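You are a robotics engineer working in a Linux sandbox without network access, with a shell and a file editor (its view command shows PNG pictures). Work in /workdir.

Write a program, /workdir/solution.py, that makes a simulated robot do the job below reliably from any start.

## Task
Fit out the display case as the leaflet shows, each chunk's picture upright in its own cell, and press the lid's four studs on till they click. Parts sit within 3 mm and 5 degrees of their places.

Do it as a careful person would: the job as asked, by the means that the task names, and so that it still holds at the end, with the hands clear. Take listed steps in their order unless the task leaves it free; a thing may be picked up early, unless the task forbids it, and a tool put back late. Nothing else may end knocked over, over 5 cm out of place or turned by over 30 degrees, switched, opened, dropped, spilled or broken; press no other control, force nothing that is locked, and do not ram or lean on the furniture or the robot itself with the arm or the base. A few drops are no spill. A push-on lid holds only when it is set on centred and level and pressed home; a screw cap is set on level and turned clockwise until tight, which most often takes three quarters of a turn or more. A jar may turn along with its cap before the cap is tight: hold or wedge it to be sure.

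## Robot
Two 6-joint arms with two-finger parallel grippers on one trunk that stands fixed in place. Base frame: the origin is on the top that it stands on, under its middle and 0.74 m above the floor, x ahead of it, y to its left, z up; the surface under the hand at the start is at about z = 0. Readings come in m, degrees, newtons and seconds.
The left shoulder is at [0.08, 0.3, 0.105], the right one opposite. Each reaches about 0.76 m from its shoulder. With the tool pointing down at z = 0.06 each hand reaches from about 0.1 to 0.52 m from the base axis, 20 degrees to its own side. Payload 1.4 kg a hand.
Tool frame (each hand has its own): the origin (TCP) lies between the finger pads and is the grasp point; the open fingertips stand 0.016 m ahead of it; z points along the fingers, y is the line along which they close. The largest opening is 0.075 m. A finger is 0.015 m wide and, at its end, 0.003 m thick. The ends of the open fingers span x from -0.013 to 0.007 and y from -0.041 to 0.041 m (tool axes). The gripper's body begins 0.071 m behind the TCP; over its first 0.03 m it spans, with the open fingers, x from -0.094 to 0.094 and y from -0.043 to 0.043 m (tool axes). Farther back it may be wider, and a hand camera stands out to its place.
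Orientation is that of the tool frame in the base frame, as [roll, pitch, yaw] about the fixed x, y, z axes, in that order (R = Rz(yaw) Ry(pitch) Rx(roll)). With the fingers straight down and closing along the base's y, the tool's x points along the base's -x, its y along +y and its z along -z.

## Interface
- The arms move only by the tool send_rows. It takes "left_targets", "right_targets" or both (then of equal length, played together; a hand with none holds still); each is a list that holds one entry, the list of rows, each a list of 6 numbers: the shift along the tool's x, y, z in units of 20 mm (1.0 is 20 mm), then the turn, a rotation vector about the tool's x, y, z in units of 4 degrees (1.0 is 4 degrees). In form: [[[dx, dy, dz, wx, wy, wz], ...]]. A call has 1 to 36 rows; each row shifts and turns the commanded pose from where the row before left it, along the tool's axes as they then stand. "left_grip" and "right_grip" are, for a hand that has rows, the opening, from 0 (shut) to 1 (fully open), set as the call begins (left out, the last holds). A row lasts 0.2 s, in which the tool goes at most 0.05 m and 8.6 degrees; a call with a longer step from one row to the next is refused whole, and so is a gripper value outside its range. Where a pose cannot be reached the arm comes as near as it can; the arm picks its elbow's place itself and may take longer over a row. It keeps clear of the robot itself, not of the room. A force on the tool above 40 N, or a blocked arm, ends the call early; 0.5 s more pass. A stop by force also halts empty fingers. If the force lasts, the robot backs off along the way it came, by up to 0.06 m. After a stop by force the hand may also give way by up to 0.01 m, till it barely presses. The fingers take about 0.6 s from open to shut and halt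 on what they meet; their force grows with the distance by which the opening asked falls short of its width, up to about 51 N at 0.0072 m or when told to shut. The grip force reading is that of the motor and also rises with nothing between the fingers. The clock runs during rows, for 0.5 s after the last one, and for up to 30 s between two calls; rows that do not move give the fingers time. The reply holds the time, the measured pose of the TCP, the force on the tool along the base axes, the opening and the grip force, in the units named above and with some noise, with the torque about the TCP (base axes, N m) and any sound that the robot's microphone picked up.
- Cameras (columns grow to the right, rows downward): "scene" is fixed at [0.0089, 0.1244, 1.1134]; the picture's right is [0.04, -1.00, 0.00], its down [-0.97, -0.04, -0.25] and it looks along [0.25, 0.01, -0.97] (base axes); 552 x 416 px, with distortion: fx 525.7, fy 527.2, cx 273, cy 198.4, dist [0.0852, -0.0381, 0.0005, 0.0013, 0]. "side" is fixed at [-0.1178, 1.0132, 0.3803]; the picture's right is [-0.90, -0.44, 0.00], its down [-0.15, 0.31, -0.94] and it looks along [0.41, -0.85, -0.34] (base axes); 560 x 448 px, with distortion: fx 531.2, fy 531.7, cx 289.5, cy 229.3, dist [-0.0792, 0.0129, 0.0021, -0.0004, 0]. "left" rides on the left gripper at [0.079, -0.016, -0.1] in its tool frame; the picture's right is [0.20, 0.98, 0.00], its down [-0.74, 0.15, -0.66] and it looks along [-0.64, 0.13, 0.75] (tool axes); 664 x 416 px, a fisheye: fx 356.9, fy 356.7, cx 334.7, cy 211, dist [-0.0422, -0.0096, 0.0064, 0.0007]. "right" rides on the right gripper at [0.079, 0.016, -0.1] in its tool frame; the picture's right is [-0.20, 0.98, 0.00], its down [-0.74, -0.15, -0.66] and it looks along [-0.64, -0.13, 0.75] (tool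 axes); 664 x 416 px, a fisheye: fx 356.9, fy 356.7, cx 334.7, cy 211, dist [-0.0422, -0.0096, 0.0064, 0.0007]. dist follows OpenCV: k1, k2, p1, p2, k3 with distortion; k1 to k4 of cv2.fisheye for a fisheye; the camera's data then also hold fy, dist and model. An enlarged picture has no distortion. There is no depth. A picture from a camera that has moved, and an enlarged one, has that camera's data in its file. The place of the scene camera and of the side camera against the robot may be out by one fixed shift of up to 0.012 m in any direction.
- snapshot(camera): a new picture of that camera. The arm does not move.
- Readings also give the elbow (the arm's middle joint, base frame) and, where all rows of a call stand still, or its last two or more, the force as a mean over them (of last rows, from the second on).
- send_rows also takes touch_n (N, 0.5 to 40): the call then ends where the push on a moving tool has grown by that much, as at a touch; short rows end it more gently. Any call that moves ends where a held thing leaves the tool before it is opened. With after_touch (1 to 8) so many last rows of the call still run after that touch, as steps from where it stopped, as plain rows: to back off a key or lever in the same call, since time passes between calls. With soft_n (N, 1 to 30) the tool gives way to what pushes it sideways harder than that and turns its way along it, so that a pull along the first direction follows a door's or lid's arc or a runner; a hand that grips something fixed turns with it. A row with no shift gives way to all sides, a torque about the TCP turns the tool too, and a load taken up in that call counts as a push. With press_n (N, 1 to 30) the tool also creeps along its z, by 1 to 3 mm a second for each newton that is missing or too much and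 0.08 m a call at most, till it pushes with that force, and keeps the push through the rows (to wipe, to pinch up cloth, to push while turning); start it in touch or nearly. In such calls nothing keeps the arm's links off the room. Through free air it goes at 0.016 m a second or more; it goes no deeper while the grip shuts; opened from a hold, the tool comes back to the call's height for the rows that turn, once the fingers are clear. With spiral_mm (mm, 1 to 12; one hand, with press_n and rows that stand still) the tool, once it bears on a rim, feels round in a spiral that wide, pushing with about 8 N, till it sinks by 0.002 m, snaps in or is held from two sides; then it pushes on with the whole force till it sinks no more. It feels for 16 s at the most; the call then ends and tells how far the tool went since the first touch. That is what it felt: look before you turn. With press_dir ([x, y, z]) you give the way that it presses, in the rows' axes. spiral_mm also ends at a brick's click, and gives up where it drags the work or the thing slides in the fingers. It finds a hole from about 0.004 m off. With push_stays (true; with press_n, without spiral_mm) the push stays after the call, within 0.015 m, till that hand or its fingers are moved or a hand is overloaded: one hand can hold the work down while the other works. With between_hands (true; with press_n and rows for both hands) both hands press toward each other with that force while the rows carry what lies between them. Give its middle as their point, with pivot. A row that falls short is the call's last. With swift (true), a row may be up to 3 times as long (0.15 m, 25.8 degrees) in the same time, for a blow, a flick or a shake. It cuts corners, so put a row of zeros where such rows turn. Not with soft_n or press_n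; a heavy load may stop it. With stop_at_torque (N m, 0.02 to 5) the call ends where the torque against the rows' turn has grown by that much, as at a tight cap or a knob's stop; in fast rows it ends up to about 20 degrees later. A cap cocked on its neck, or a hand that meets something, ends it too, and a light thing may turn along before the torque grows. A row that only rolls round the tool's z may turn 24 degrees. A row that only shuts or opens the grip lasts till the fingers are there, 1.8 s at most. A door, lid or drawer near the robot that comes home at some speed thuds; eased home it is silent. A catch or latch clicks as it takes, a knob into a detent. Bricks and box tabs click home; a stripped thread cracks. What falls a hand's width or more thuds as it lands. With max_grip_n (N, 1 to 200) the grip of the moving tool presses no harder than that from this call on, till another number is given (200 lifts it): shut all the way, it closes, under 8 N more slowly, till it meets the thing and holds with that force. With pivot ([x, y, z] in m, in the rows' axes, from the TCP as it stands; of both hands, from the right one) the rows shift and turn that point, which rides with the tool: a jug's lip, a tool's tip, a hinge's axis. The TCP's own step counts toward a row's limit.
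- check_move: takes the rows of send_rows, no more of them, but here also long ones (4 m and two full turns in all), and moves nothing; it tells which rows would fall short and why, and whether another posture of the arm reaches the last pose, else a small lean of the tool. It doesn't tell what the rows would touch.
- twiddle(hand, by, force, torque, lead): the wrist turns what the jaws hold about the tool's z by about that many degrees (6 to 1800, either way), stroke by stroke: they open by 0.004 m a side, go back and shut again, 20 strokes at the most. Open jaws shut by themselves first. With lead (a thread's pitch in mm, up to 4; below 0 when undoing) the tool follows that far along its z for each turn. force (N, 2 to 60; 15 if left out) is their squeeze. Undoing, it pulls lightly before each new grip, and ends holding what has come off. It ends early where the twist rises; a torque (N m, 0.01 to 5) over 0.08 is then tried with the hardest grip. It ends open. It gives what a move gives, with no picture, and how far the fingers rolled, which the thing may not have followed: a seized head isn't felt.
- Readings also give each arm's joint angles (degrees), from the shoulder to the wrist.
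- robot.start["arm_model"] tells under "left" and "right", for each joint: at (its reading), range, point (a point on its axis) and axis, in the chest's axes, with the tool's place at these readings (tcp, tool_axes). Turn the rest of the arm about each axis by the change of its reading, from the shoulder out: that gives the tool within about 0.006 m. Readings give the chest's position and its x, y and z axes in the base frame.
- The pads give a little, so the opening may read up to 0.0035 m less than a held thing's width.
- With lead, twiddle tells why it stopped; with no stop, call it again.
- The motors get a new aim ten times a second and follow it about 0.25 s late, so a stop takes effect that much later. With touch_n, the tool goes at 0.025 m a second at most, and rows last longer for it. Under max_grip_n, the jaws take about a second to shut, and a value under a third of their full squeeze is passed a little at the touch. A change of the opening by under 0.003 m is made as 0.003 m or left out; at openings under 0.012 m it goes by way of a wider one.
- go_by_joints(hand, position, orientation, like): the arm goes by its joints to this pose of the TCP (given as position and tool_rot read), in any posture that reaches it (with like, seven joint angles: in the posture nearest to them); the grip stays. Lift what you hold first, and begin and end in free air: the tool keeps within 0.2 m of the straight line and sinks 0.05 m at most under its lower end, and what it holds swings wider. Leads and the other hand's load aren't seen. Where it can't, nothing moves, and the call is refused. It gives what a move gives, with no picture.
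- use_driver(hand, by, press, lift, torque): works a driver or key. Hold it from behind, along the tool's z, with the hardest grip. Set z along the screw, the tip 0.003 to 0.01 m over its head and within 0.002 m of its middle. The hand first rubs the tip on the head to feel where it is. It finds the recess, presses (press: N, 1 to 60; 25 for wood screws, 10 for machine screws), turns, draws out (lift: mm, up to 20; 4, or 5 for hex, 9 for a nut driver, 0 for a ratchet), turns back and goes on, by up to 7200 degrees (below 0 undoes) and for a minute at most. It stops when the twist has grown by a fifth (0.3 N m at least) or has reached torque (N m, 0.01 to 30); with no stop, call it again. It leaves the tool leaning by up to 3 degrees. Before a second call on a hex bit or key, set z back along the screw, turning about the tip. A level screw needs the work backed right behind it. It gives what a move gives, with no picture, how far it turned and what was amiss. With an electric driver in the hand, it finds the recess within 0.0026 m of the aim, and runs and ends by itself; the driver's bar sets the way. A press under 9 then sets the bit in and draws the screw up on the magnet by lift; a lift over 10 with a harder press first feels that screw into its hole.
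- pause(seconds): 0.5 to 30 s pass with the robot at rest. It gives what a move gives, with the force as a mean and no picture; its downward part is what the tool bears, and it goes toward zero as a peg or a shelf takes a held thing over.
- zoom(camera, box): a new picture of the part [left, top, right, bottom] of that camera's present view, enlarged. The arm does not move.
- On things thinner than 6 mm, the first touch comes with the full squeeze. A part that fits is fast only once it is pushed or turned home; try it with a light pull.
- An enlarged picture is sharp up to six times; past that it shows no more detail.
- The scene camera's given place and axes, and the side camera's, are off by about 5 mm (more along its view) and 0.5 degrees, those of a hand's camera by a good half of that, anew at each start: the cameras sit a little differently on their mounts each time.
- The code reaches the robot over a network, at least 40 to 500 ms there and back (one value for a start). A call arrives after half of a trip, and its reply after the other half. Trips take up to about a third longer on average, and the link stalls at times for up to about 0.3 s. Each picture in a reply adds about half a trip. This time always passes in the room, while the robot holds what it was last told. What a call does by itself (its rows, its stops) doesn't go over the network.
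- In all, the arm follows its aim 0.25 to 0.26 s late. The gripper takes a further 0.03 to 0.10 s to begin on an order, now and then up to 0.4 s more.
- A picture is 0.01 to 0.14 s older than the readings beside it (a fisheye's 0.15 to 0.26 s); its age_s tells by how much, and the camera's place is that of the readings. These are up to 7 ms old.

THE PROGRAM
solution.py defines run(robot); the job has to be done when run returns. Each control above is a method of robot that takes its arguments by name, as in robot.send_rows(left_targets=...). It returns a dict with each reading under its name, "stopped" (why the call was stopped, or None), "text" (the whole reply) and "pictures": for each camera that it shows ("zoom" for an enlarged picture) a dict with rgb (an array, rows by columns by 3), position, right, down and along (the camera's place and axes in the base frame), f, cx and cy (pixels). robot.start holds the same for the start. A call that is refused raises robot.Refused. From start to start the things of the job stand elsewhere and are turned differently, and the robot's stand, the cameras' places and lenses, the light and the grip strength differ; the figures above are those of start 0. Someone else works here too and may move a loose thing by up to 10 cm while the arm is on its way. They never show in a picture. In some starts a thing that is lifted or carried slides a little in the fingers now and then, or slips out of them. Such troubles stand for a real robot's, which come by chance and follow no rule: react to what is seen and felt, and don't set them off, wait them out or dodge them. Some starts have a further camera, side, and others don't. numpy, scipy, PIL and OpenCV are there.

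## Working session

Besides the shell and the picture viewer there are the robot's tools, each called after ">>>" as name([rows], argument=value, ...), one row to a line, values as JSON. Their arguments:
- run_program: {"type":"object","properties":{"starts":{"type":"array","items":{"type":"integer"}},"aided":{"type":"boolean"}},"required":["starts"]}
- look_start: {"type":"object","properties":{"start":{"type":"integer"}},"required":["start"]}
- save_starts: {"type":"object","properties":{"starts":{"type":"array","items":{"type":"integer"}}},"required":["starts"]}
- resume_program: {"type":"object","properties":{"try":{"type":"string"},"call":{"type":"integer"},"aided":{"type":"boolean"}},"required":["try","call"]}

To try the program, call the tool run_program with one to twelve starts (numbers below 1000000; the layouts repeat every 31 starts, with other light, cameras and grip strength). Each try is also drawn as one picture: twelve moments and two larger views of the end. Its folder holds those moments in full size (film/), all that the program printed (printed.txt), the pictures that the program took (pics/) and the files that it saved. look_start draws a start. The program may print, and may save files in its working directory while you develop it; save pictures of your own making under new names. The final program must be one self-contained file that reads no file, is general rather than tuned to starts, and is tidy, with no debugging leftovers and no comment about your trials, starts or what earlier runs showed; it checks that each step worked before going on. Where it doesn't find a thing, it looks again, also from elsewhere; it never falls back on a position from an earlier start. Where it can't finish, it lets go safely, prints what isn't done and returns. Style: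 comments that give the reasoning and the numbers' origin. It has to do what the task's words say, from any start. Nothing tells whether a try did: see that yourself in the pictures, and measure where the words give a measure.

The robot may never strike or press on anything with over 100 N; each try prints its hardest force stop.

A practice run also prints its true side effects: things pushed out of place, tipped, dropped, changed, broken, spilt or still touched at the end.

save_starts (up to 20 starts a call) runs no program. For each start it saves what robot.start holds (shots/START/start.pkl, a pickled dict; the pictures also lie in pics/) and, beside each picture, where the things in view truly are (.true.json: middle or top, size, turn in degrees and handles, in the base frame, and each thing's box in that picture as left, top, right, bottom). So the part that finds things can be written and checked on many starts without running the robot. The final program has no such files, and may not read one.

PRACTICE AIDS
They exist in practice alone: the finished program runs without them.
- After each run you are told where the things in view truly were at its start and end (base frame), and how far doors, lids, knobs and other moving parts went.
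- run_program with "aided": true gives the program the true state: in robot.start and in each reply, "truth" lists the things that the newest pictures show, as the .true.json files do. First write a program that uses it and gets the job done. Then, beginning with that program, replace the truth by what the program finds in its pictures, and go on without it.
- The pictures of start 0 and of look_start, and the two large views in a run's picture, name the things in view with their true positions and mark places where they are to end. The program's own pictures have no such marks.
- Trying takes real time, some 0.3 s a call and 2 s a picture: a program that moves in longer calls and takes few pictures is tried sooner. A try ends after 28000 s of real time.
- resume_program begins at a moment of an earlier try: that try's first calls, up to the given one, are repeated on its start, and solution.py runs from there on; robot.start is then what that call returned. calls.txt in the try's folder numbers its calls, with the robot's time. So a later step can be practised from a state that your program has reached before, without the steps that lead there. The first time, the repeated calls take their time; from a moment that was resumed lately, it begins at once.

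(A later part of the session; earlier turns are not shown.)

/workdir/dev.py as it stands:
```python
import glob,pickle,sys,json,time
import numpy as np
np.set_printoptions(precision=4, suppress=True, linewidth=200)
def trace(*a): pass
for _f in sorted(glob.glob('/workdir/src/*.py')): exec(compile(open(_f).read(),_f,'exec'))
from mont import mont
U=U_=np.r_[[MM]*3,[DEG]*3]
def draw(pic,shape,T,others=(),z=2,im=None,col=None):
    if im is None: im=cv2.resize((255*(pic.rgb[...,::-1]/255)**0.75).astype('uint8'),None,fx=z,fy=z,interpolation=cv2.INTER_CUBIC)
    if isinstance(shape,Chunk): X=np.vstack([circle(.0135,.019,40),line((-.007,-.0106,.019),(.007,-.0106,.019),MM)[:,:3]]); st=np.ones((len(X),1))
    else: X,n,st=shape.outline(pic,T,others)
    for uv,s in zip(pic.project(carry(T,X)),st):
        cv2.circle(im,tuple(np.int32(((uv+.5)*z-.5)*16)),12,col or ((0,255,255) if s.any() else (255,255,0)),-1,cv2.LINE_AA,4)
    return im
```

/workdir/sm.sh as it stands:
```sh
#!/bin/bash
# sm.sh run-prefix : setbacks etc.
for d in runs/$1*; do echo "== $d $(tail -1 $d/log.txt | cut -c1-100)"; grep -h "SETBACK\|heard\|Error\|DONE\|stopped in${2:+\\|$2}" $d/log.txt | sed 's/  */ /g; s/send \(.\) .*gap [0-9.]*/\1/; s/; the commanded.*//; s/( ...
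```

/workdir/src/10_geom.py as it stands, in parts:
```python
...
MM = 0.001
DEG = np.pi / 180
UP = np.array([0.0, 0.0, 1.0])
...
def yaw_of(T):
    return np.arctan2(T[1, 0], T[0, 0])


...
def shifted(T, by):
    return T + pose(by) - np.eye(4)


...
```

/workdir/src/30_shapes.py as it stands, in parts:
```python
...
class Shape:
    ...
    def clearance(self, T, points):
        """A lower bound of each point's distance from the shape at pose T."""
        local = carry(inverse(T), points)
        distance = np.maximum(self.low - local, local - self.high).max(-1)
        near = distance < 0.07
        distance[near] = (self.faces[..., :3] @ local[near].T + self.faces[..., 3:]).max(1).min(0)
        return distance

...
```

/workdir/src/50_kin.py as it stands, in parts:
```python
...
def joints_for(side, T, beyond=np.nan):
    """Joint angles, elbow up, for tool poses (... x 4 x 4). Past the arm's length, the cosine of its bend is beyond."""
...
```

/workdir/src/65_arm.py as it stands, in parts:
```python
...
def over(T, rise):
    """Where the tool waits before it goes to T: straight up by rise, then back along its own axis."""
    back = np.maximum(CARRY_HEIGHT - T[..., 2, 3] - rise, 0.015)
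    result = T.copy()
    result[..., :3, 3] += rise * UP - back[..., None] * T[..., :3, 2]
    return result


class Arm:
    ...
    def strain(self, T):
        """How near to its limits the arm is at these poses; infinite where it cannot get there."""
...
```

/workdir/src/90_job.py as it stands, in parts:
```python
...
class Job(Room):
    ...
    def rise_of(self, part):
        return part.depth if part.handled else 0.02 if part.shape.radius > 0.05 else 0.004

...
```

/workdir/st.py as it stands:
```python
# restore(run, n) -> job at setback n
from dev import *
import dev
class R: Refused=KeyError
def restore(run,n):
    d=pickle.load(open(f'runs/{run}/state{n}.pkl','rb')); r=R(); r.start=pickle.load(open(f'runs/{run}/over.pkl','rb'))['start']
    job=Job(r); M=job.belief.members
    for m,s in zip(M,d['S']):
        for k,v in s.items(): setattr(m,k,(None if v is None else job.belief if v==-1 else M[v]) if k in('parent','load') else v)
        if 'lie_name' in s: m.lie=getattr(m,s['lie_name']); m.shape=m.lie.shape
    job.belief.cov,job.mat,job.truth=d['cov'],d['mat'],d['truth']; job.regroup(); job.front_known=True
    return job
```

>>> run_program(starts=[19,6,47,48,51,52,54,55,57,58,60,61], aided=true)

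```text
start 19: the program ran to its end; ended at 1246 s after 446 calls; force stops 0; side effects: none; picture: runs/033_start19/film.png
truly, at the start (base frame, m): display case middle [0.287, 0.152, 0.024], turned -171.0 degrees; long divider middle [0.399, 0.464, 0.019], turned -84.0 degrees; short divider middle [0.303, 0.453, 0.019], turned -84.0 degrees; short divider middle [0.335, 0.457, 0.019], turned -84.0 degrees; short divider middle [0.367, 0.46, 0.019], turned -84.0 degrees; red painted chunk middle [0.249, -0.258, 0.01], turned -32.0 degrees; yellow painted chunk middle [0.387, -0.187, 0.01], turned -72.0 degrees; blue painted chunk middle [0.132, -0.238, 0.01], turned 20.0 degrees; pink painted chunk middle [0.323, -0.242, 0.01], turned 67.0 degrees; green painted chunk middle [0.265, -0.034, 0.01], turned 143.0 degrees; black painted chunk middle [0.111, -0.078, 0.01], turned 50.0 degrees; orange painted chunk middle [0.092, -0.158, 0.01], turned -141.0 degrees; purple painted chunk middle [0.343, -0.032, 0.01], turned 16.0 degrees; clear lid middle [0.581, -0.206, 0.012], turned 72.0 degrees; press stud middle [0.454, 0.336, 0.008], turned -80.0 degrees; press stud middle [0.45, 0.376, 0.008], turned -70.0 degrees
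truly, at the end (base frame, m): display case middle [0.287, 0.152, 0.024], turned -171.0 degrees; long divider middle [0.287, 0.152, 0.022], turned 9.0 degrees; short divider middle [0.22, 0.142, 0.022], turned 99.0 degrees; short divider middle [0.354, 0.163, 0.022], turned 99.0 degrees; short divider middle [0.287, 0.152, 0.022], turned 99.0 degrees; red painted chunk middle [0.391, 0.138, 0.018], turned -171.0 degrees; yellow painted chunk middle [0.325, 0.127, 0.018], turned -171.0 degrees; blue painted chunk middle [0.258, 0.117, 0.018], turned -171.0 degrees; pink painted chunk middle [0.191, 0.104, 0.018], turned -171.0 degrees; green painted chunk middle [0.383, 0.199, 0.018], turned -171.0 degrees; black painted chunk middle [0.316, 0.188, 0.018], turned -171.0 degrees; orange painted chunk middle [0.249, 0.177, 0.018], turned -171.0 degrees; purple painted chunk middle [0.181, 0.167, 0.018], turned -171.0 degrees; clear lid middle [0.581, -0.206, 0.012], turned 72.0 degrees; press stud middle [0.454, 0.336, 0.008], turned -80.0 degrees; press stud middle [0.45, 0.376, 0.008], turned -70.0 degrees
Giving up: no hand can reach the lid.
Not fitted: lid, stud 1, stud 2, stud 3, stud 4

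start 6: the program ran to its end; ended at 1347 s after 539 calls; force stops 0; side effects: none; picture: runs/033_start6/film.png
truly, at the start (base frame, m): display case middle [0.24, 0.172, 0.024], turned -79.0 degrees; long divider middle [0.246, 0.568, 0.019], turned -86.0 degrees; short divider middle [0.151, 0.561, 0.019], turned -86.0 degrees; short divider middle [0.182, 0.563, 0.019], turned -86.0 degrees; short divider middle [0.214, 0.565, 0.019], turned -86.0 degrees; red painted chunk middle [0.383, 0.125, 0.01], turned -144.0 degrees; yellow painted chunk middle [0.279, -0.261, 0.01], turned 84.0 degrees; blue painted chunk middle [0.262, -0.089, 0.01], turned -117.0 degrees; pink painted chunk middle [0.113, -0.167, 0.01], turned 172.0 degrees; green painted chunk middle [0.182, -0.077, 0.01], turned 175.0 degrees; black painted chunk middle [0.276, -0.167, 0.01], turned -37.0 degrees; orange painted chunk middle [0.187, -0.156, 0.01], turned -32.0 degrees; purple painted chunk middle [0.013, 0.087, 0.01], turned -63.0 degrees; clear lid middle [0.477, -0.178, 0.012], turned -58.0 degrees; press stud middle [0.007, 0.364, 0.008], turned -113.0 degrees; press stud middle [0.403, 0.49, 0.008], turned 106.0 degrees
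truly, at the end (base frame, m): display case middle [0.239, 0.174, 0.024], turned -80.0 degrees; long divider middle [0.239, 0.174, 0.022], turned 100.0 degrees; short divider middle [0.251, 0.107, 0.022], turned -170.0 degrees; short divider middle [0.227, 0.241, 0.022], turned -170.0 degrees; short divider middle [0.239, 0.174, 0.022], turned -170.0 degrees; red painted chunk middle [0.252, 0.28, 0.018], turned -79.0 degrees; yellow painted chunk middle [0.264, 0.214, 0.018], turned -79.0 degrees; blue painted chunk middle [0.275, 0.147, 0.018], turned -80.0 degrees; pink painted chunk middle [0.288, 0.08, 0.018], turned -80.0 degrees; green painted chunk middle [0.19, 0.269, 0.018], turned -80.0 degrees; black painted chunk middle [0.203, 0.202, 0.018], turned -80.0 degrees; orange painted chunk middle [0.216, 0.136, 0.018], turned -79.0 degrees; purple painted chunk middle [0.227, 0.069, 0.018], turned -80.0 degrees; clear lid middle [0.239, 0.174, 0.048], turned 100.0 degrees; press stud middle [0.2, 0.026, 0.048], turned 18.0 degrees; press stud middle [0.328, 0.049, 0.048], turned -47.0 degrees
The display case is fitted out and its studs have clicked.

start 47: the program ran to its end; ended at 1263 s after 562 calls; force stops 0; side effects: none; picture: runs/033_start47/film.png
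truly, at the start (base frame, m): display case middle [0.266, -0.027, 0.024], turned -179.0 degrees; long divider middle [0.376, 0.216, 0.019], turned -91.0 degrees; short divider middle [0.28, 0.217, 0.019], turned -91.0 degrees; short divider middle [0.312, 0.216, 0.019], turned -91.0 degrees; short divider middle [0.344, 0.216, 0.019], turned -91.0 degrees; red painted chunk middle [0.38, -0.613, 0.01], turned -104.0 degrees; yellow painted chunk middle [0.288, -0.147, 0.01], turned 125.0 degrees; blue painted chunk middle [0.17, -0.274, 0.01], turned 176.0 degrees; pink painted chunk middle [0.166, -0.185, 0.01], turned 72.0 degrees; green painted chunk middle [0.368, -0.265, 0.01], turned -38.0 degrees; black painted chunk middle [0.296, -0.262, 0.01], turned 158.0 degrees; orange painted chunk middle [0.355, -0.48, 0.01], turned 33.0 degrees; purple painted chunk middle [0.465, -0.177, 0.01], turned -52.0 degrees; clear lid middle [0.572, -0.546, 0.012], turned 70.0 degrees; press stud middle [0.222, 0.323, 0.008], turned -2.0 degrees; press stud middle [0.429, 0.207, 0.008], turned 154.0 degrees
truly, at the end (base frame, m): display case middle [0.267, -0.028, 0.024], turned -179.0 degrees; long divider middle [0.267, -0.027, 0.022], turned 1.0 degrees; short divider middle [0.199, -0.028, 0.022], turned -89.0 degrees; short divider middle [0.334, -0.026, 0.022], turned -89.0 degrees; short divider middle [0.266, -0.027, 0.022], turned -89.0 degrees; red painted chunk middle [0.37, -0.058, 0.018], turned -179.0 degrees; yellow painted chunk middle [0.301, -0.058, 0.018], turned -179.0 degrees; blue painted chunk middle [0.234, -0.059, 0.018], turned -179.0 degrees; pink painted chunk middle [0.165, -0.059, 0.018], turned -179.0 degrees; green painted chunk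 middle [0.367, 0.005, 0.018], turned -180.0 degrees; black painted chunk middle [0.3, 0.003, 0.018], turned -180.0 degrees; orange painted chunk middle [0.233, 0.003, 0.018], turned -179.0 degrees; purple painted chunk middle [0.165, 0.002, 0.018], turned -180.0 degrees; clear lid middle [0.268, -0.027, 0.048], turned -179.0 degrees; press stud middle [0.406, -0.091, 0.048], turned -135.0 degrees; press stud middle [0.128, -0.094, 0.048], turned 154.0 degrees
The display case is fitted out and its studs have clicked.

start 48: the program ran to its end; ended at 1048 s after 565 calls; force stops 0; side effects: none; picture: runs/033_start48/film.png
truly, at the start (base frame, m): display case middle [0.303, -0.155, 0.024], turned 91.0 degrees; long divider middle [0.318, 0.217, 0.019], turned -97.0 degrees; short divider middle [0.223, 0.228, 0.019], turned -97.0 degrees; short divider middle [0.255, 0.224, 0.019], turned -97.0 degrees; short divider middle [0.286, 0.221, 0.019], turned -97.0 degrees; red painted chunk middle [0.463, -0.284, 0.01], turned 102.0 degrees; yellow painted chunk middle [0.192, -0.359, 0.01], turned -16.0 degrees; blue painted chunk middle [0.129, -0.422, 0.01], turned 82.0 degrees; pink painted chunk middle [0.465, -0.138, 0.01], turned -113.0 degrees; green painted chunk middle [0.327, -0.501, 0.01], turned 129.0 degrees; black painted chunk middle [0.422, -0.529, 0.01], turned -104.0 degrees; orange painted chunk middle [0.393, -0.592, 0.01], turned -33.0 degrees; purple painted chunk middle [0.147, -0.222, 0.01], turned -172.0 degrees; clear lid middle [0.535, -0.403, 0.012], turned 2.0 degrees; press stud middle [0.453, -0.083, 0.008], turned -52.0 degrees; press stud middle [0.56, 0.331, 0.008], turned -92.0 degrees
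truly, at the end (base frame, m): display case middle [0.303, -0.154, 0.024], turned 91.0 degrees; long divider middle [0.302, -0.154, 0.022], turned 91.0 degrees; short divider middle [0.301, -0.086, 0.022], turned 2.0 degrees; short divider middle [0.304, -0.222, 0.022], turned -179.0 degrees; short divider middle [0.303, -0.154, 0.022], turned -179.0 degrees; red painted chunk middle [0.274, -0.256, 0.018], turned 91.0 degrees; yellow painted chunk middle [0.272, -0.189, 0.018], turned 91.0 degrees; blue painted chunk middle [0.27, -0.121, 0.018], turned 91.0 degrees; pink painted chunk middle [0.269, -0.052, 0.018], turned 92.0 degrees; green painted chunk middle [0.336, -0.254, 0.018], turned 91.0 degrees; black painted chunk middle [0.333, -0.188, 0.018], turned 91.0 degrees; orange painted chunk middle [0.332, -0.118, 0.018], turned 91.0 degrees; purple painted chunk middle [0.329, -0.051, 0.018], turned 91.0 degrees; clear lid middle [0.303, -0.153, 0.048], turned 91.0 degrees; press stud middle [0.364, -0.014, 0.048], turned 110.0 degrees; press stud middle [0.241, -0.295, 0.048], turned 133.0 degrees
The display case is fitted out and its studs have clicked.

start 51: the program ran to its end; ended at 1295 s after 467 calls; force stops 0; side effects: none; picture: runs/033_start51/film.png
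truly, at the start (base frame, m): display case middle [0.166, 0.024, 0.024], turned 98.0 degrees; long divider middle [0.402, 0.313, 0.019], turned -99.0 degrees; short divider middle [0.308, 0.329, 0.019], turned -99.0 degrees; short divider middle [0.339, 0.323, 0.019], turned -99.0 degrees; short divider middle [0.371, 0.318, 0.019], turned -99.0 degrees; red painted chunk middle [0.162, -0.358, 0.01], turned -157.0 degrees; yellow painted chunk middle [0.239, -0.29, 0.01], turned -58.0 degrees; blue painted chunk middle [0.318, -0.154, 0.01], turned -105.0 degrees; pink painted chunk middle [0.182, -0.434, 0.01], turned -156.0 degrees; green painted chunk middle [0.406, -0.342, 0.01], turned 18.0 degrees; black painted chunk middle [0.234, -0.199, 0.01], turned -124.0 degrees; orange painted chunk middle [0.309, -0.22, 0.01], turned 63.0 degrees; purple painted chunk middle [0.355, -0.277, 0.01], turned 88.0 degrees; clear lid middle [0.58, -0.367, 0.012], turned -63.0 degrees; press stud middle [0.619, 0.312, 0.008], turned 104.0 degrees; press stud middle [0.343, 0.136, 0.008], turned 108.0 degrees
truly, at the end (base frame, m): display case middle [0.167, 0.024, 0.024], turned 98.0 degrees; long divider middle [0.167, 0.024, 0.022], turned -82.0 degrees; short divider middle [0.158, 0.091, 0.022], turned -172.0 degrees; short divider middle [0.177, -0.043, 0.022], turned -172.0 degrees; short divider middle [0.167, 0.024, 0.022], turned -172.0 degrees; red painted chunk middle [0.152, -0.082, 0.018], turned 98.0 degrees; yellow painted chunk middle [0.14, -0.014, 0.018], turned 98.0 degrees; blue painted chunk middle [0.13, 0.052, 0.018], turned 98.0 degrees; pink painted chunk middle [0.121, 0.12, 0.018], turned 98.0 degrees; green painted chunk middle [0.213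, -0.072, 0.018], turned 98.0 degrees; black painted chunk middle [0.202, -0.005, 0.018], turned 99.0 degrees; orange painted chunk middle [0.193, 0.062, 0.018], turned 98.0 degrees; purple painted chunk middle [0.184, 0.128, 0.018], turned 98.0 degrees; clear lid middle [0.58, -0.367, 0.012], turned -63.0 degrees; press stud middle [0.619, 0.312, 0.008], turned 104.0 degrees; press stud middle [0.343, 0.136, 0.008], turned 108.0 degrees
Giving up: no hand can reach the lid.
Not fitted: lid, stud 1, stud 2, stud 3, stud 4

start 52: the program ran to its end; ended at 952 s after 532 calls; force stops 0; side effects: none; picture: runs/033_start52/film.png
truly, at the start (base frame, m): display case middle [0.35, 0.204, 0.024], turned -92.0 degrees; long divider middle [0.393, 0.543, 0.019], turned -88.0 degrees; short divider middle [0.297, 0.539, 0.019], turned -88.0 degrees; short divider middle [0.329, 0.54, 0.019], turned -88.0 degrees; short divider middle [0.361, 0.542, 0.019], turned -88.0 degrees; red painted chunk middle [0.172, -0.129, 0.01], turned -131.0 degrees; yellow painted chunk middle [0.142, 0.211, 0.01], turned -62.0 degrees; blue painted chunk middle [0.288, -0.194, 0.01], turned -143.0 degrees; pink painted chunk middle [0.105, 0.088, 0.01], turned -15.0 degrees; green painted chunk middle [0.455, 0.019, 0.01], turned 158.0 degrees; black painted chunk middle [0.358, -0.122, 0.01], turned -55.0 degrees; orange painted chunk middle [0.293, -0.019, 0.01], turned -67.0 degrees; purple painted chunk middle [0.231, 0.253, 0.01], turned -163.0 degrees; clear lid middle [0.528, -0.184, 0.012], turned -114.0 degrees; press stud middle [0.197, 0.352, 0.008], turned -89.0 degrees; press stud middle [0.457, 0.424, 0.008], turned 108.0 degrees
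truly, at the end (base frame, m): display case middle [0.349, 0.204, 0.024], turned -92.0 degrees; long divider middle [0.349, 0.204, 0.022], turned -92.0 degrees; short divider middle [0.346, 0.136, 0.022], turned 178.0 degrees; short divider middle [0.352, 0.272, 0.022], turned 178.0 degrees; short divider middle [0.349, 0.204, 0.022], turned 178.0 degrees; red painted chunk middle [0.384, 0.306, 0.018], turned -92.0 degrees; yellow painted chunk middle [0.381, 0.237, 0.018], turned -92.0 degrees; blue painted chunk middle [0.378, 0.168, 0.018], turned -92.0 degrees; pink painted chunk middle [0.376, 0.102, 0.018], turned -92.0 degrees; green painted chunk middle [0.323, 0.307, 0.018], turned -92.0 degrees; black painted chunk middle [0.319, 0.238, 0.018], turned -93.0 degrees; orange painted chunk middle [0.318, 0.171, 0.018], turned -92.0 degrees; purple painted chunk middle [0.313, 0.104, 0.018], turned -92.0 degrees; clear lid middle [0.348, 0.204, 0.048], turned -92.0 degrees; press stud middle [0.279, 0.067, 0.048], turned 178.0 degrees; press stud middle [0.42, 0.34, 0.048], turned 77.0 degrees
The display case is fitted out and its studs have clicked.

start 54: the program ran to its end; ended at 1047 s after 513 calls; force stops 0; side effects: none; picture: runs/033_start54/film.png
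truly, at the start (base frame, m): display case middle [0.351, 0.188, 0.024], turned -90.0 degrees; long divider middle [0.312, 0.588, 0.019], turned -61.0 degrees; short divider middle [0.228, 0.541, 0.019], turned -61.0 degrees; short divider middle [0.256, 0.556, 0.019], turned -61.0 degrees; short divider middle [0.284, 0.572, 0.019], turned -61.0 degrees; red painted chunk middle [0.243, -0.008, 0.01], turned 18.0 degrees; yellow painted chunk middle [0.23, 0.2, 0.01], turned 135.0 degrees; blue painted chunk middle [0.241, -0.124, 0.01], turned 138.0 degrees; pink painted chunk middle [0.097, -0.01, 0.01], turned 104.0 degrees; green painted chunk middle [0.32, -0.322, 0.01], turned -32.0 degrees; black painted chunk middle [0.264, -0.289, 0.01], turned 91.0 degrees; orange painted chunk middle [0.305, -0.047, 0.01], turned -95.0 degrees; purple painted chunk middle [0.478, 0.165, 0.01], turned -127.0 degrees; clear lid middle [0.536, -0.155, 0.012], turned -68.0 degrees; press stud middle [0.158, 0.344, 0.008], turned -76.0 degrees; press stud middle [0.435, 0.372, 0.008], turned 71.0 degrees
truly, at the end (base frame, m): display case middle [0.349, 0.188, 0.024], turned -89.0 degrees; long divider middle [0.349, 0.188, 0.022], turned -89.0 degrees; short divider middle [0.35, 0.12, 0.022], turned -179.0 degrees; short divider middle [0.348, 0.256, 0.022], turned -179.0 degrees; short divider middle [0.349, 0.188, 0.022], turned -179.0 degrees; red painted chunk middle [0.379, 0.288, 0.018], turned -89.0 degrees; yellow painted chunk middle [0.38, 0.22, 0.018], turned -88.0 degrees; blue painted chunk middle [0.382, 0.153, 0.018], turned -89.0 degrees; pink painted chunk middle [0.38, 0.086, 0.018], turned -89.0 degrees; green painted chunk middle [0.319, 0.289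, 0.018], turned -92.0 degrees; black painted chunk middle [0.319, 0.221, 0.018], turned -89.0 degrees; orange painted chunk middle [0.32, 0.153, 0.018], turned -89.0 degrees; purple painted chunk middle [0.32, 0.086, 0.018], turned -89.0 degrees; clear lid middle [0.349, 0.188, 0.048], turned 91.0 degrees; press stud middle [0.287, 0.048, 0.048], turned -120.0 degrees; press stud middle [0.282, 0.326, 0.048], turned -23.0 degrees
The display case is fitted out and its studs have clicked.

start 55: the program ran to its end; ended at 1077 s after 530 calls; force stops 0; side effects: none; picture: runs/033_start55/film.png
truly, at the start (base frame, m): display case middle [0.333, -0.023, 0.024], turned 99.0 degrees; long divider middle [0.371, 0.352, 0.019], turned -88.0 degrees; short divider middle [0.275, 0.349, 0.019], turned -88.0 degrees; short divider middle [0.307, 0.35, 0.019], turned -88.0 degrees; short divider middle [0.339, 0.351, 0.019], turned -88.0 degrees; red painted chunk middle [0.49, -0.141, 0.01], turned 46.0 degrees; yellow painted chunk middle [0.376, -0.223, 0.01], turned 151.0 degrees; blue painted chunk middle [0.318, -0.421, 0.01], turned -19.0 degrees; pink painted chunk middle [0.176, -0.061, 0.01], turned 156.0 degrees; green painted chunk middle [0.17, -0.219, 0.01], turned 119.0 degrees; black painted chunk middle [0.261, -0.528, 0.01], turned 112.0 degrees; orange painted chunk middle [0.391, -0.565, 0.01], turned -131.0 degrees; purple painted chunk middle [0.211, -0.384, 0.01], turned -154.0 degrees; clear lid middle [0.509, -0.366, 0.012], turned 84.0 degrees; press stud middle [0.084, 0.091, 0.008], turned 161.0 degrees; press stud middle [0.255, 0.228, 0.008], turned -10.0 degrees
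truly, at the end (base frame, m): display case middle [0.334, -0.023, 0.024], turned 99.0 degrees; long divider middle [0.334, -0.023, 0.022], turned -81.0 degrees; short divider middle [0.324, 0.044, 0.022], turned 9.0 degrees; short divider middle [0.344, -0.091, 0.022], turned -171.0 degrees; short divider middle [0.334, -0.023, 0.022], turned 9.0 degrees; red painted chunk middle [0.318, -0.129, 0.018], turned 98.0 degrees; yellow painted chunk middle [0.308, -0.061, 0.018], turned 99.0 degrees; blue painted chunk middle [0.297, 0.005, 0.018], turned 98.0 degrees; pink painted chunk middle [0.288, 0.072, 0.018], turned 99.0 degrees; green painted chunk middle [0.38, -0.121, 0.018], turned 99.0 degrees; black painted chunk middle [0.368, -0.053, 0.018], turned 99.0 degrees; orange painted chunk middle [0.36, 0.014, 0.018], turned 99.0 degrees; purple painted chunk middle [0.348, 0.083, 0.018], turned 99.0 degrees; clear lid middle [0.333, -0.024, 0.048], turned 99.0 degrees; press stud middle [0.378, 0.124, 0.048], turned 124.0 degrees; press stud middle [0.249, 0.104, 0.048], turned -166.0 degrees
The display case is fitted out and its studs have clicked.

start 57: the program ran to its end; ended at 1117 s after 590 calls; force stops 0; side effects: none; picture: runs/033_start57/film.png
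truly, at the start (base frame, m): display case middle [0.301, 0.147, 0.024], turned -1.0 degrees; long divider middle [0.384, 0.382, 0.019], turned -113.0 degrees; short divider middle [0.295, 0.419, 0.019], turned -113.0 degrees; short divider middle [0.325, 0.407, 0.019], turned -113.0 degrees; short divider middle [0.354, 0.395, 0.019], turned -113.0 degrees; red painted chunk middle [0.307, -0.077, 0.01], turned -103.0 degrees; yellow painted chunk middle [0.221, -0.145, 0.01], turned -152.0 degrees; blue painted chunk middle [0.347, -0.229, 0.01], turned -176.0 degrees; pink painted chunk middle [0.299, 0.001, 0.01], turned -156.0 degrees; green painted chunk middle [0.171, -0.251, 0.01], turned 22.0 degrees; black painted chunk middle [0.29, -0.259, 0.01], turned 164.0 degrees; orange painted chunk middle [0.236, -0.036, 0.01], turned 98.0 degrees; purple painted chunk middle [0.152, -0.048, 0.01], turned 132.0 degrees; clear lid middle [0.546, -0.068, 0.012], turned 11.0 degrees; press stud middle [0.264, 0.561, 0.008], turned -77.0 degrees; press stud middle [0.28, 0.297, 0.008], turned 129.0 degrees
truly, at the end (base frame, m): display case middle [0.305, 0.139, 0.024], turned 1.0 degrees; long divider middle [0.305, 0.139, 0.022], turned -179.0 degrees; short divider middle [0.373, 0.141, 0.022], turned 91.0 degrees; short divider middle [0.236, 0.138, 0.022], turned 91.0 degrees; short divider middle [0.304, 0.139, 0.022], turned 91.0 degrees; red painted chunk middle [0.202, 0.168, 0.018], turned 1.0 degrees; yellow painted chunk middle [0.271, 0.171, 0.018], turned 1.0 degrees; blue painted chunk middle [0.337, 0.172, 0.018], turned 0.0 degrees; pink painted chunk middle [0.405, 0.173, 0.018], turned 1.0 degrees; green painted chunk middle [0.203, 0.106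, 0.018], turned 1.0 degrees; black painted chunk middle [0.27, 0.107, 0.018], turned 1.0 degrees; orange painted chunk middle [0.339, 0.108, 0.018], turned 2.0 degrees; purple painted chunk middle [0.407, 0.111, 0.018], turned 1.0 degrees; clear lid middle [0.305, 0.14, 0.048], turned 1.0 degrees; press stud middle [0.442, 0.207, 0.048], turned 162.0 degrees; press stud middle [0.445, 0.077, 0.048], turned 145.0 degrees
The display case is fitted out and its studs have clicked.

start 58: the program ran to its end; ended at 1171 s after 538 calls; force stops 0; side effects: none; picture: runs/033_start58/film.png
truly, at the start (base frame, m): display case middle [0.306, 0.116, 0.024], turned 9.0 degrees; long divider middle [0.319, 0.394, 0.019], turned -73.0 degrees; short divider middle [0.227, 0.366, 0.019], turned -73.0 degrees; short divider middle [0.257, 0.375, 0.019], turned -73.0 degrees; short divider middle [0.288, 0.385, 0.019], turned -73.0 degrees; red painted chunk middle [0.252, -0.109, 0.01], turned 163.0 degrees; yellow painted chunk middle [0.398, -0.308, 0.01], turned -171.0 degrees; blue painted chunk middle [0.207, -0.034, 0.01], turned -84.0 degrees; pink painted chunk middle [0.438, -0.084, 0.01], turned -162.0 degrees; green painted chunk middle [0.084, -0.121, 0.01], turned -147.0 degrees; black painted chunk middle [0.156, -0.269, 0.01], turned 151.0 degrees; orange painted chunk middle [0.194, -0.205, 0.01], turned -105.0 degrees; purple painted chunk middle [0.346, -0.138, 0.01], turned 123.0 degrees; clear lid middle [0.56, -0.318, 0.012], turned -72.0 degrees; press stud middle [0.464, 0.607, 0.008], turned -94.0 degrees; press stud middle [0.389, 0.431, 0.008], turned 51.0 degrees
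truly, at the end (base frame, m): display case middle [0.306, 0.116, 0.024], turned 9.0 degrees; long divider middle [0.306, 0.116, 0.022], turned 9.0 degrees; short divider middle [0.373, 0.127, 0.022], turned -81.0 degrees; short divider middle [0.239, 0.106, 0.022], turned -81.0 degrees; short divider middle [0.306, 0.116, 0.022], turned -81.0 degrees; red painted chunk middle [0.2, 0.13, 0.018], turned 9.0 degrees; yellow painted chunk middle [0.267, 0.142, 0.018], turned 9.0 degrees; blue painted chunk middle [0.335, 0.153, 0.018], turned 9.0 degrees; pink painted chunk middle [0.401, 0.163, 0.018], turned 9.0 degrees; green painted chunk middle [0.211, 0.069, 0.018], turned 10.0 degrees; black painted chunk middle [0.277, 0.082, 0.018], turned 10.0 degrees; orange painted chunk middle [0.344, 0.091, 0.018], turned 9.0 degrees; purple painted chunk middle [0.41, 0.103, 0.018], turned 9.0 degrees; clear lid middle [0.306, 0.117, 0.048], turned 9.0 degrees; press stud middle [0.179, 0.03, 0.048], turned 93.0 degrees; press stud middle [0.158, 0.159, 0.048], turned -121.0 degrees
The display case is fitted out and its studs have clicked.

start 60: the program ran to its end; ended at 1186 s after 541 calls; force stops 0; side effects: none; picture: runs/033_start60/film.png
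truly, at the start (base frame, m): display case middle [0.351, 0.208, 0.024], turned -87.0 degrees; long divider middle [0.425, 0.555, 0.019], turned -95.0 degrees; short divider middle [0.329, 0.564, 0.019], turned -95.0 degrees; short divider middle [0.361, 0.561, 0.019], turned -95.0 degrees; short divider middle [0.393, 0.558, 0.019], turned -95.0 degrees; red painted chunk middle [0.451, -0.232, 0.01], turned 151.0 degrees; yellow painted chunk middle [0.215, 0.075, 0.01], turned -155.0 degrees; blue painted chunk middle [0.167, -0.106, 0.01], turned -9.0 degrees; pink painted chunk middle [0.475, 0.151, 0.01], turned 6.0 degrees; green painted chunk middle [0.148, -0.176, 0.01], turned -111.0 degrees; black painted chunk middle [0.205, -0.291, 0.01], turned -19.0 degrees; orange painted chunk middle [0.298, -0.275, 0.01], turned 60.0 degrees; purple painted chunk middle [0.328, -0.077, 0.01], turned -139.0 degrees; clear lid middle [0.556, -0.083, 0.012], turned -10.0 degrees; press stud middle [0.365, 0.444, 0.008], turned 167.0 degrees; press stud middle [0.245, 0.332, 0.008], turned -23.0 degrees
truly, at the end (base frame, m): display case middle [0.351, 0.207, 0.024], turned -87.0 degrees; long divider middle [0.351, 0.208, 0.022], turned 93.0 degrees; short divider middle [0.355, 0.14, 0.022], turned -177.0 degrees; short divider middle [0.348, 0.275, 0.022], turned -177.0 degrees; short divider middle [0.351, 0.208, 0.022], turned -177.0 degrees; red painted chunk middle [0.377, 0.311, 0.018], turned -87.0 degrees; yellow painted chunk middle [0.38, 0.243, 0.018], turned -87.0 degrees; blue painted chunk middle [0.385, 0.176, 0.018], turned -87.0 degrees; pink painted chunk middle [0.389, 0.107, 0.018], turned -86.0 degrees; green painted chunk middle [0.314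, 0.307, 0.018], turned -87.0 degrees; black painted chunk middle [0.318, 0.24, 0.018], turned -87.0 degrees; orange painted chunk middle [0.321, 0.172, 0.018], turned -86.0 degrees; purple painted chunk middle [0.326, 0.105, 0.018], turned -87.0 degrees; clear lid middle [0.352, 0.207, 0.048], turned 93.0 degrees; press stud middle [0.409, 0.35, 0.048], turned 80.0 degrees; press stud middle [0.279, 0.343, 0.048], turned -112.0 degrees
The display case is fitted out and its studs have clicked.

start 61: the program ran to its end; ended at 1254 s after 613 calls; force stops 0; side effects: none; picture: runs/033_start61/film.png
truly, at the start (base frame, m): display case middle [0.345, 0.159, 0.024], turned -87.0 degrees; long divider middle [0.359, 0.463, 0.019], turned -68.0 degrees; short divider middle [0.27, 0.428, 0.019], turned -68.0 degrees; short divider middle [0.3, 0.44, 0.019], turned -68.0 degrees; short divider middle [0.329, 0.452, 0.019], turned -68.0 degrees; red painted chunk middle [0.176, -0.067, 0.01], turned 76.0 degrees; yellow painted chunk middle [0.221, 0.178, 0.01], turned -109.0 degrees; blue painted chunk middle [0.215, -0.23, 0.01], turned -12.0 degrees; pink painted chunk middle [0.228, 0.0, 0.01], turned 59.0 degrees; green painted chunk middle [0.121, 0.155, 0.01], turned 139.0 degrees; black painted chunk middle [0.169, -0.18, 0.01], turned 0.0 degrees; orange painted chunk middle [0.204, 0.081, 0.01], turned 10.0 degrees; purple painted chunk middle [0.299, -0.038, 0.01], turned 113.0 degrees; clear lid middle [0.522, -0.188, 0.012], turned 135.0 degrees; press stud middle [0.452, 0.33, 0.008], turned 176.0 degrees; press stud middle [0.498, 0.28, 0.008], turned 119.0 degrees
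truly, at the end (base frame, m): display case middle [0.346, 0.158, 0.024], turned -86.0 degrees; long divider middle [0.346, 0.158, 0.022], turned -86.0 degrees; short divider middle [0.351, 0.09, 0.022], turned 4.0 degrees; short divider middle [0.342, 0.226, 0.022], turned 4.0 degrees; short divider middle [0.346, 0.158, 0.022], turned 4.0 degrees; red painted chunk middle [0.371, 0.262, 0.018], turned -87.0 degrees; yellow painted chunk middle [0.374, 0.194, 0.018], turned -86.0 degrees; blue painted chunk middle [0.38, 0.126, 0.018], turned -86.0 degrees; pink painted chunk middle [0.384, 0.059, 0.018], turned -86.0 degrees; green painted chunk middle [0.307, 0.257, 0.018], turned -86.0 degrees; black painted chunk middle [0.311, 0.19, 0.018], turned -85.0 degrees; orange painted chunk middle [0.317, 0.122, 0.018], turned -87.0 degrees; purple painted chunk middle [0.321, 0.055, 0.018], turned -86.0 degrees; clear lid middle [0.347, 0.159, 0.048], turned 94.0 degrees; press stud middle [0.402, 0.301, 0.048], turned 105.0 degrees; press stud middle [0.42, 0.024, 0.048], turned 85.0 degrees
The display case is fitted out and its studs have clicked.
```

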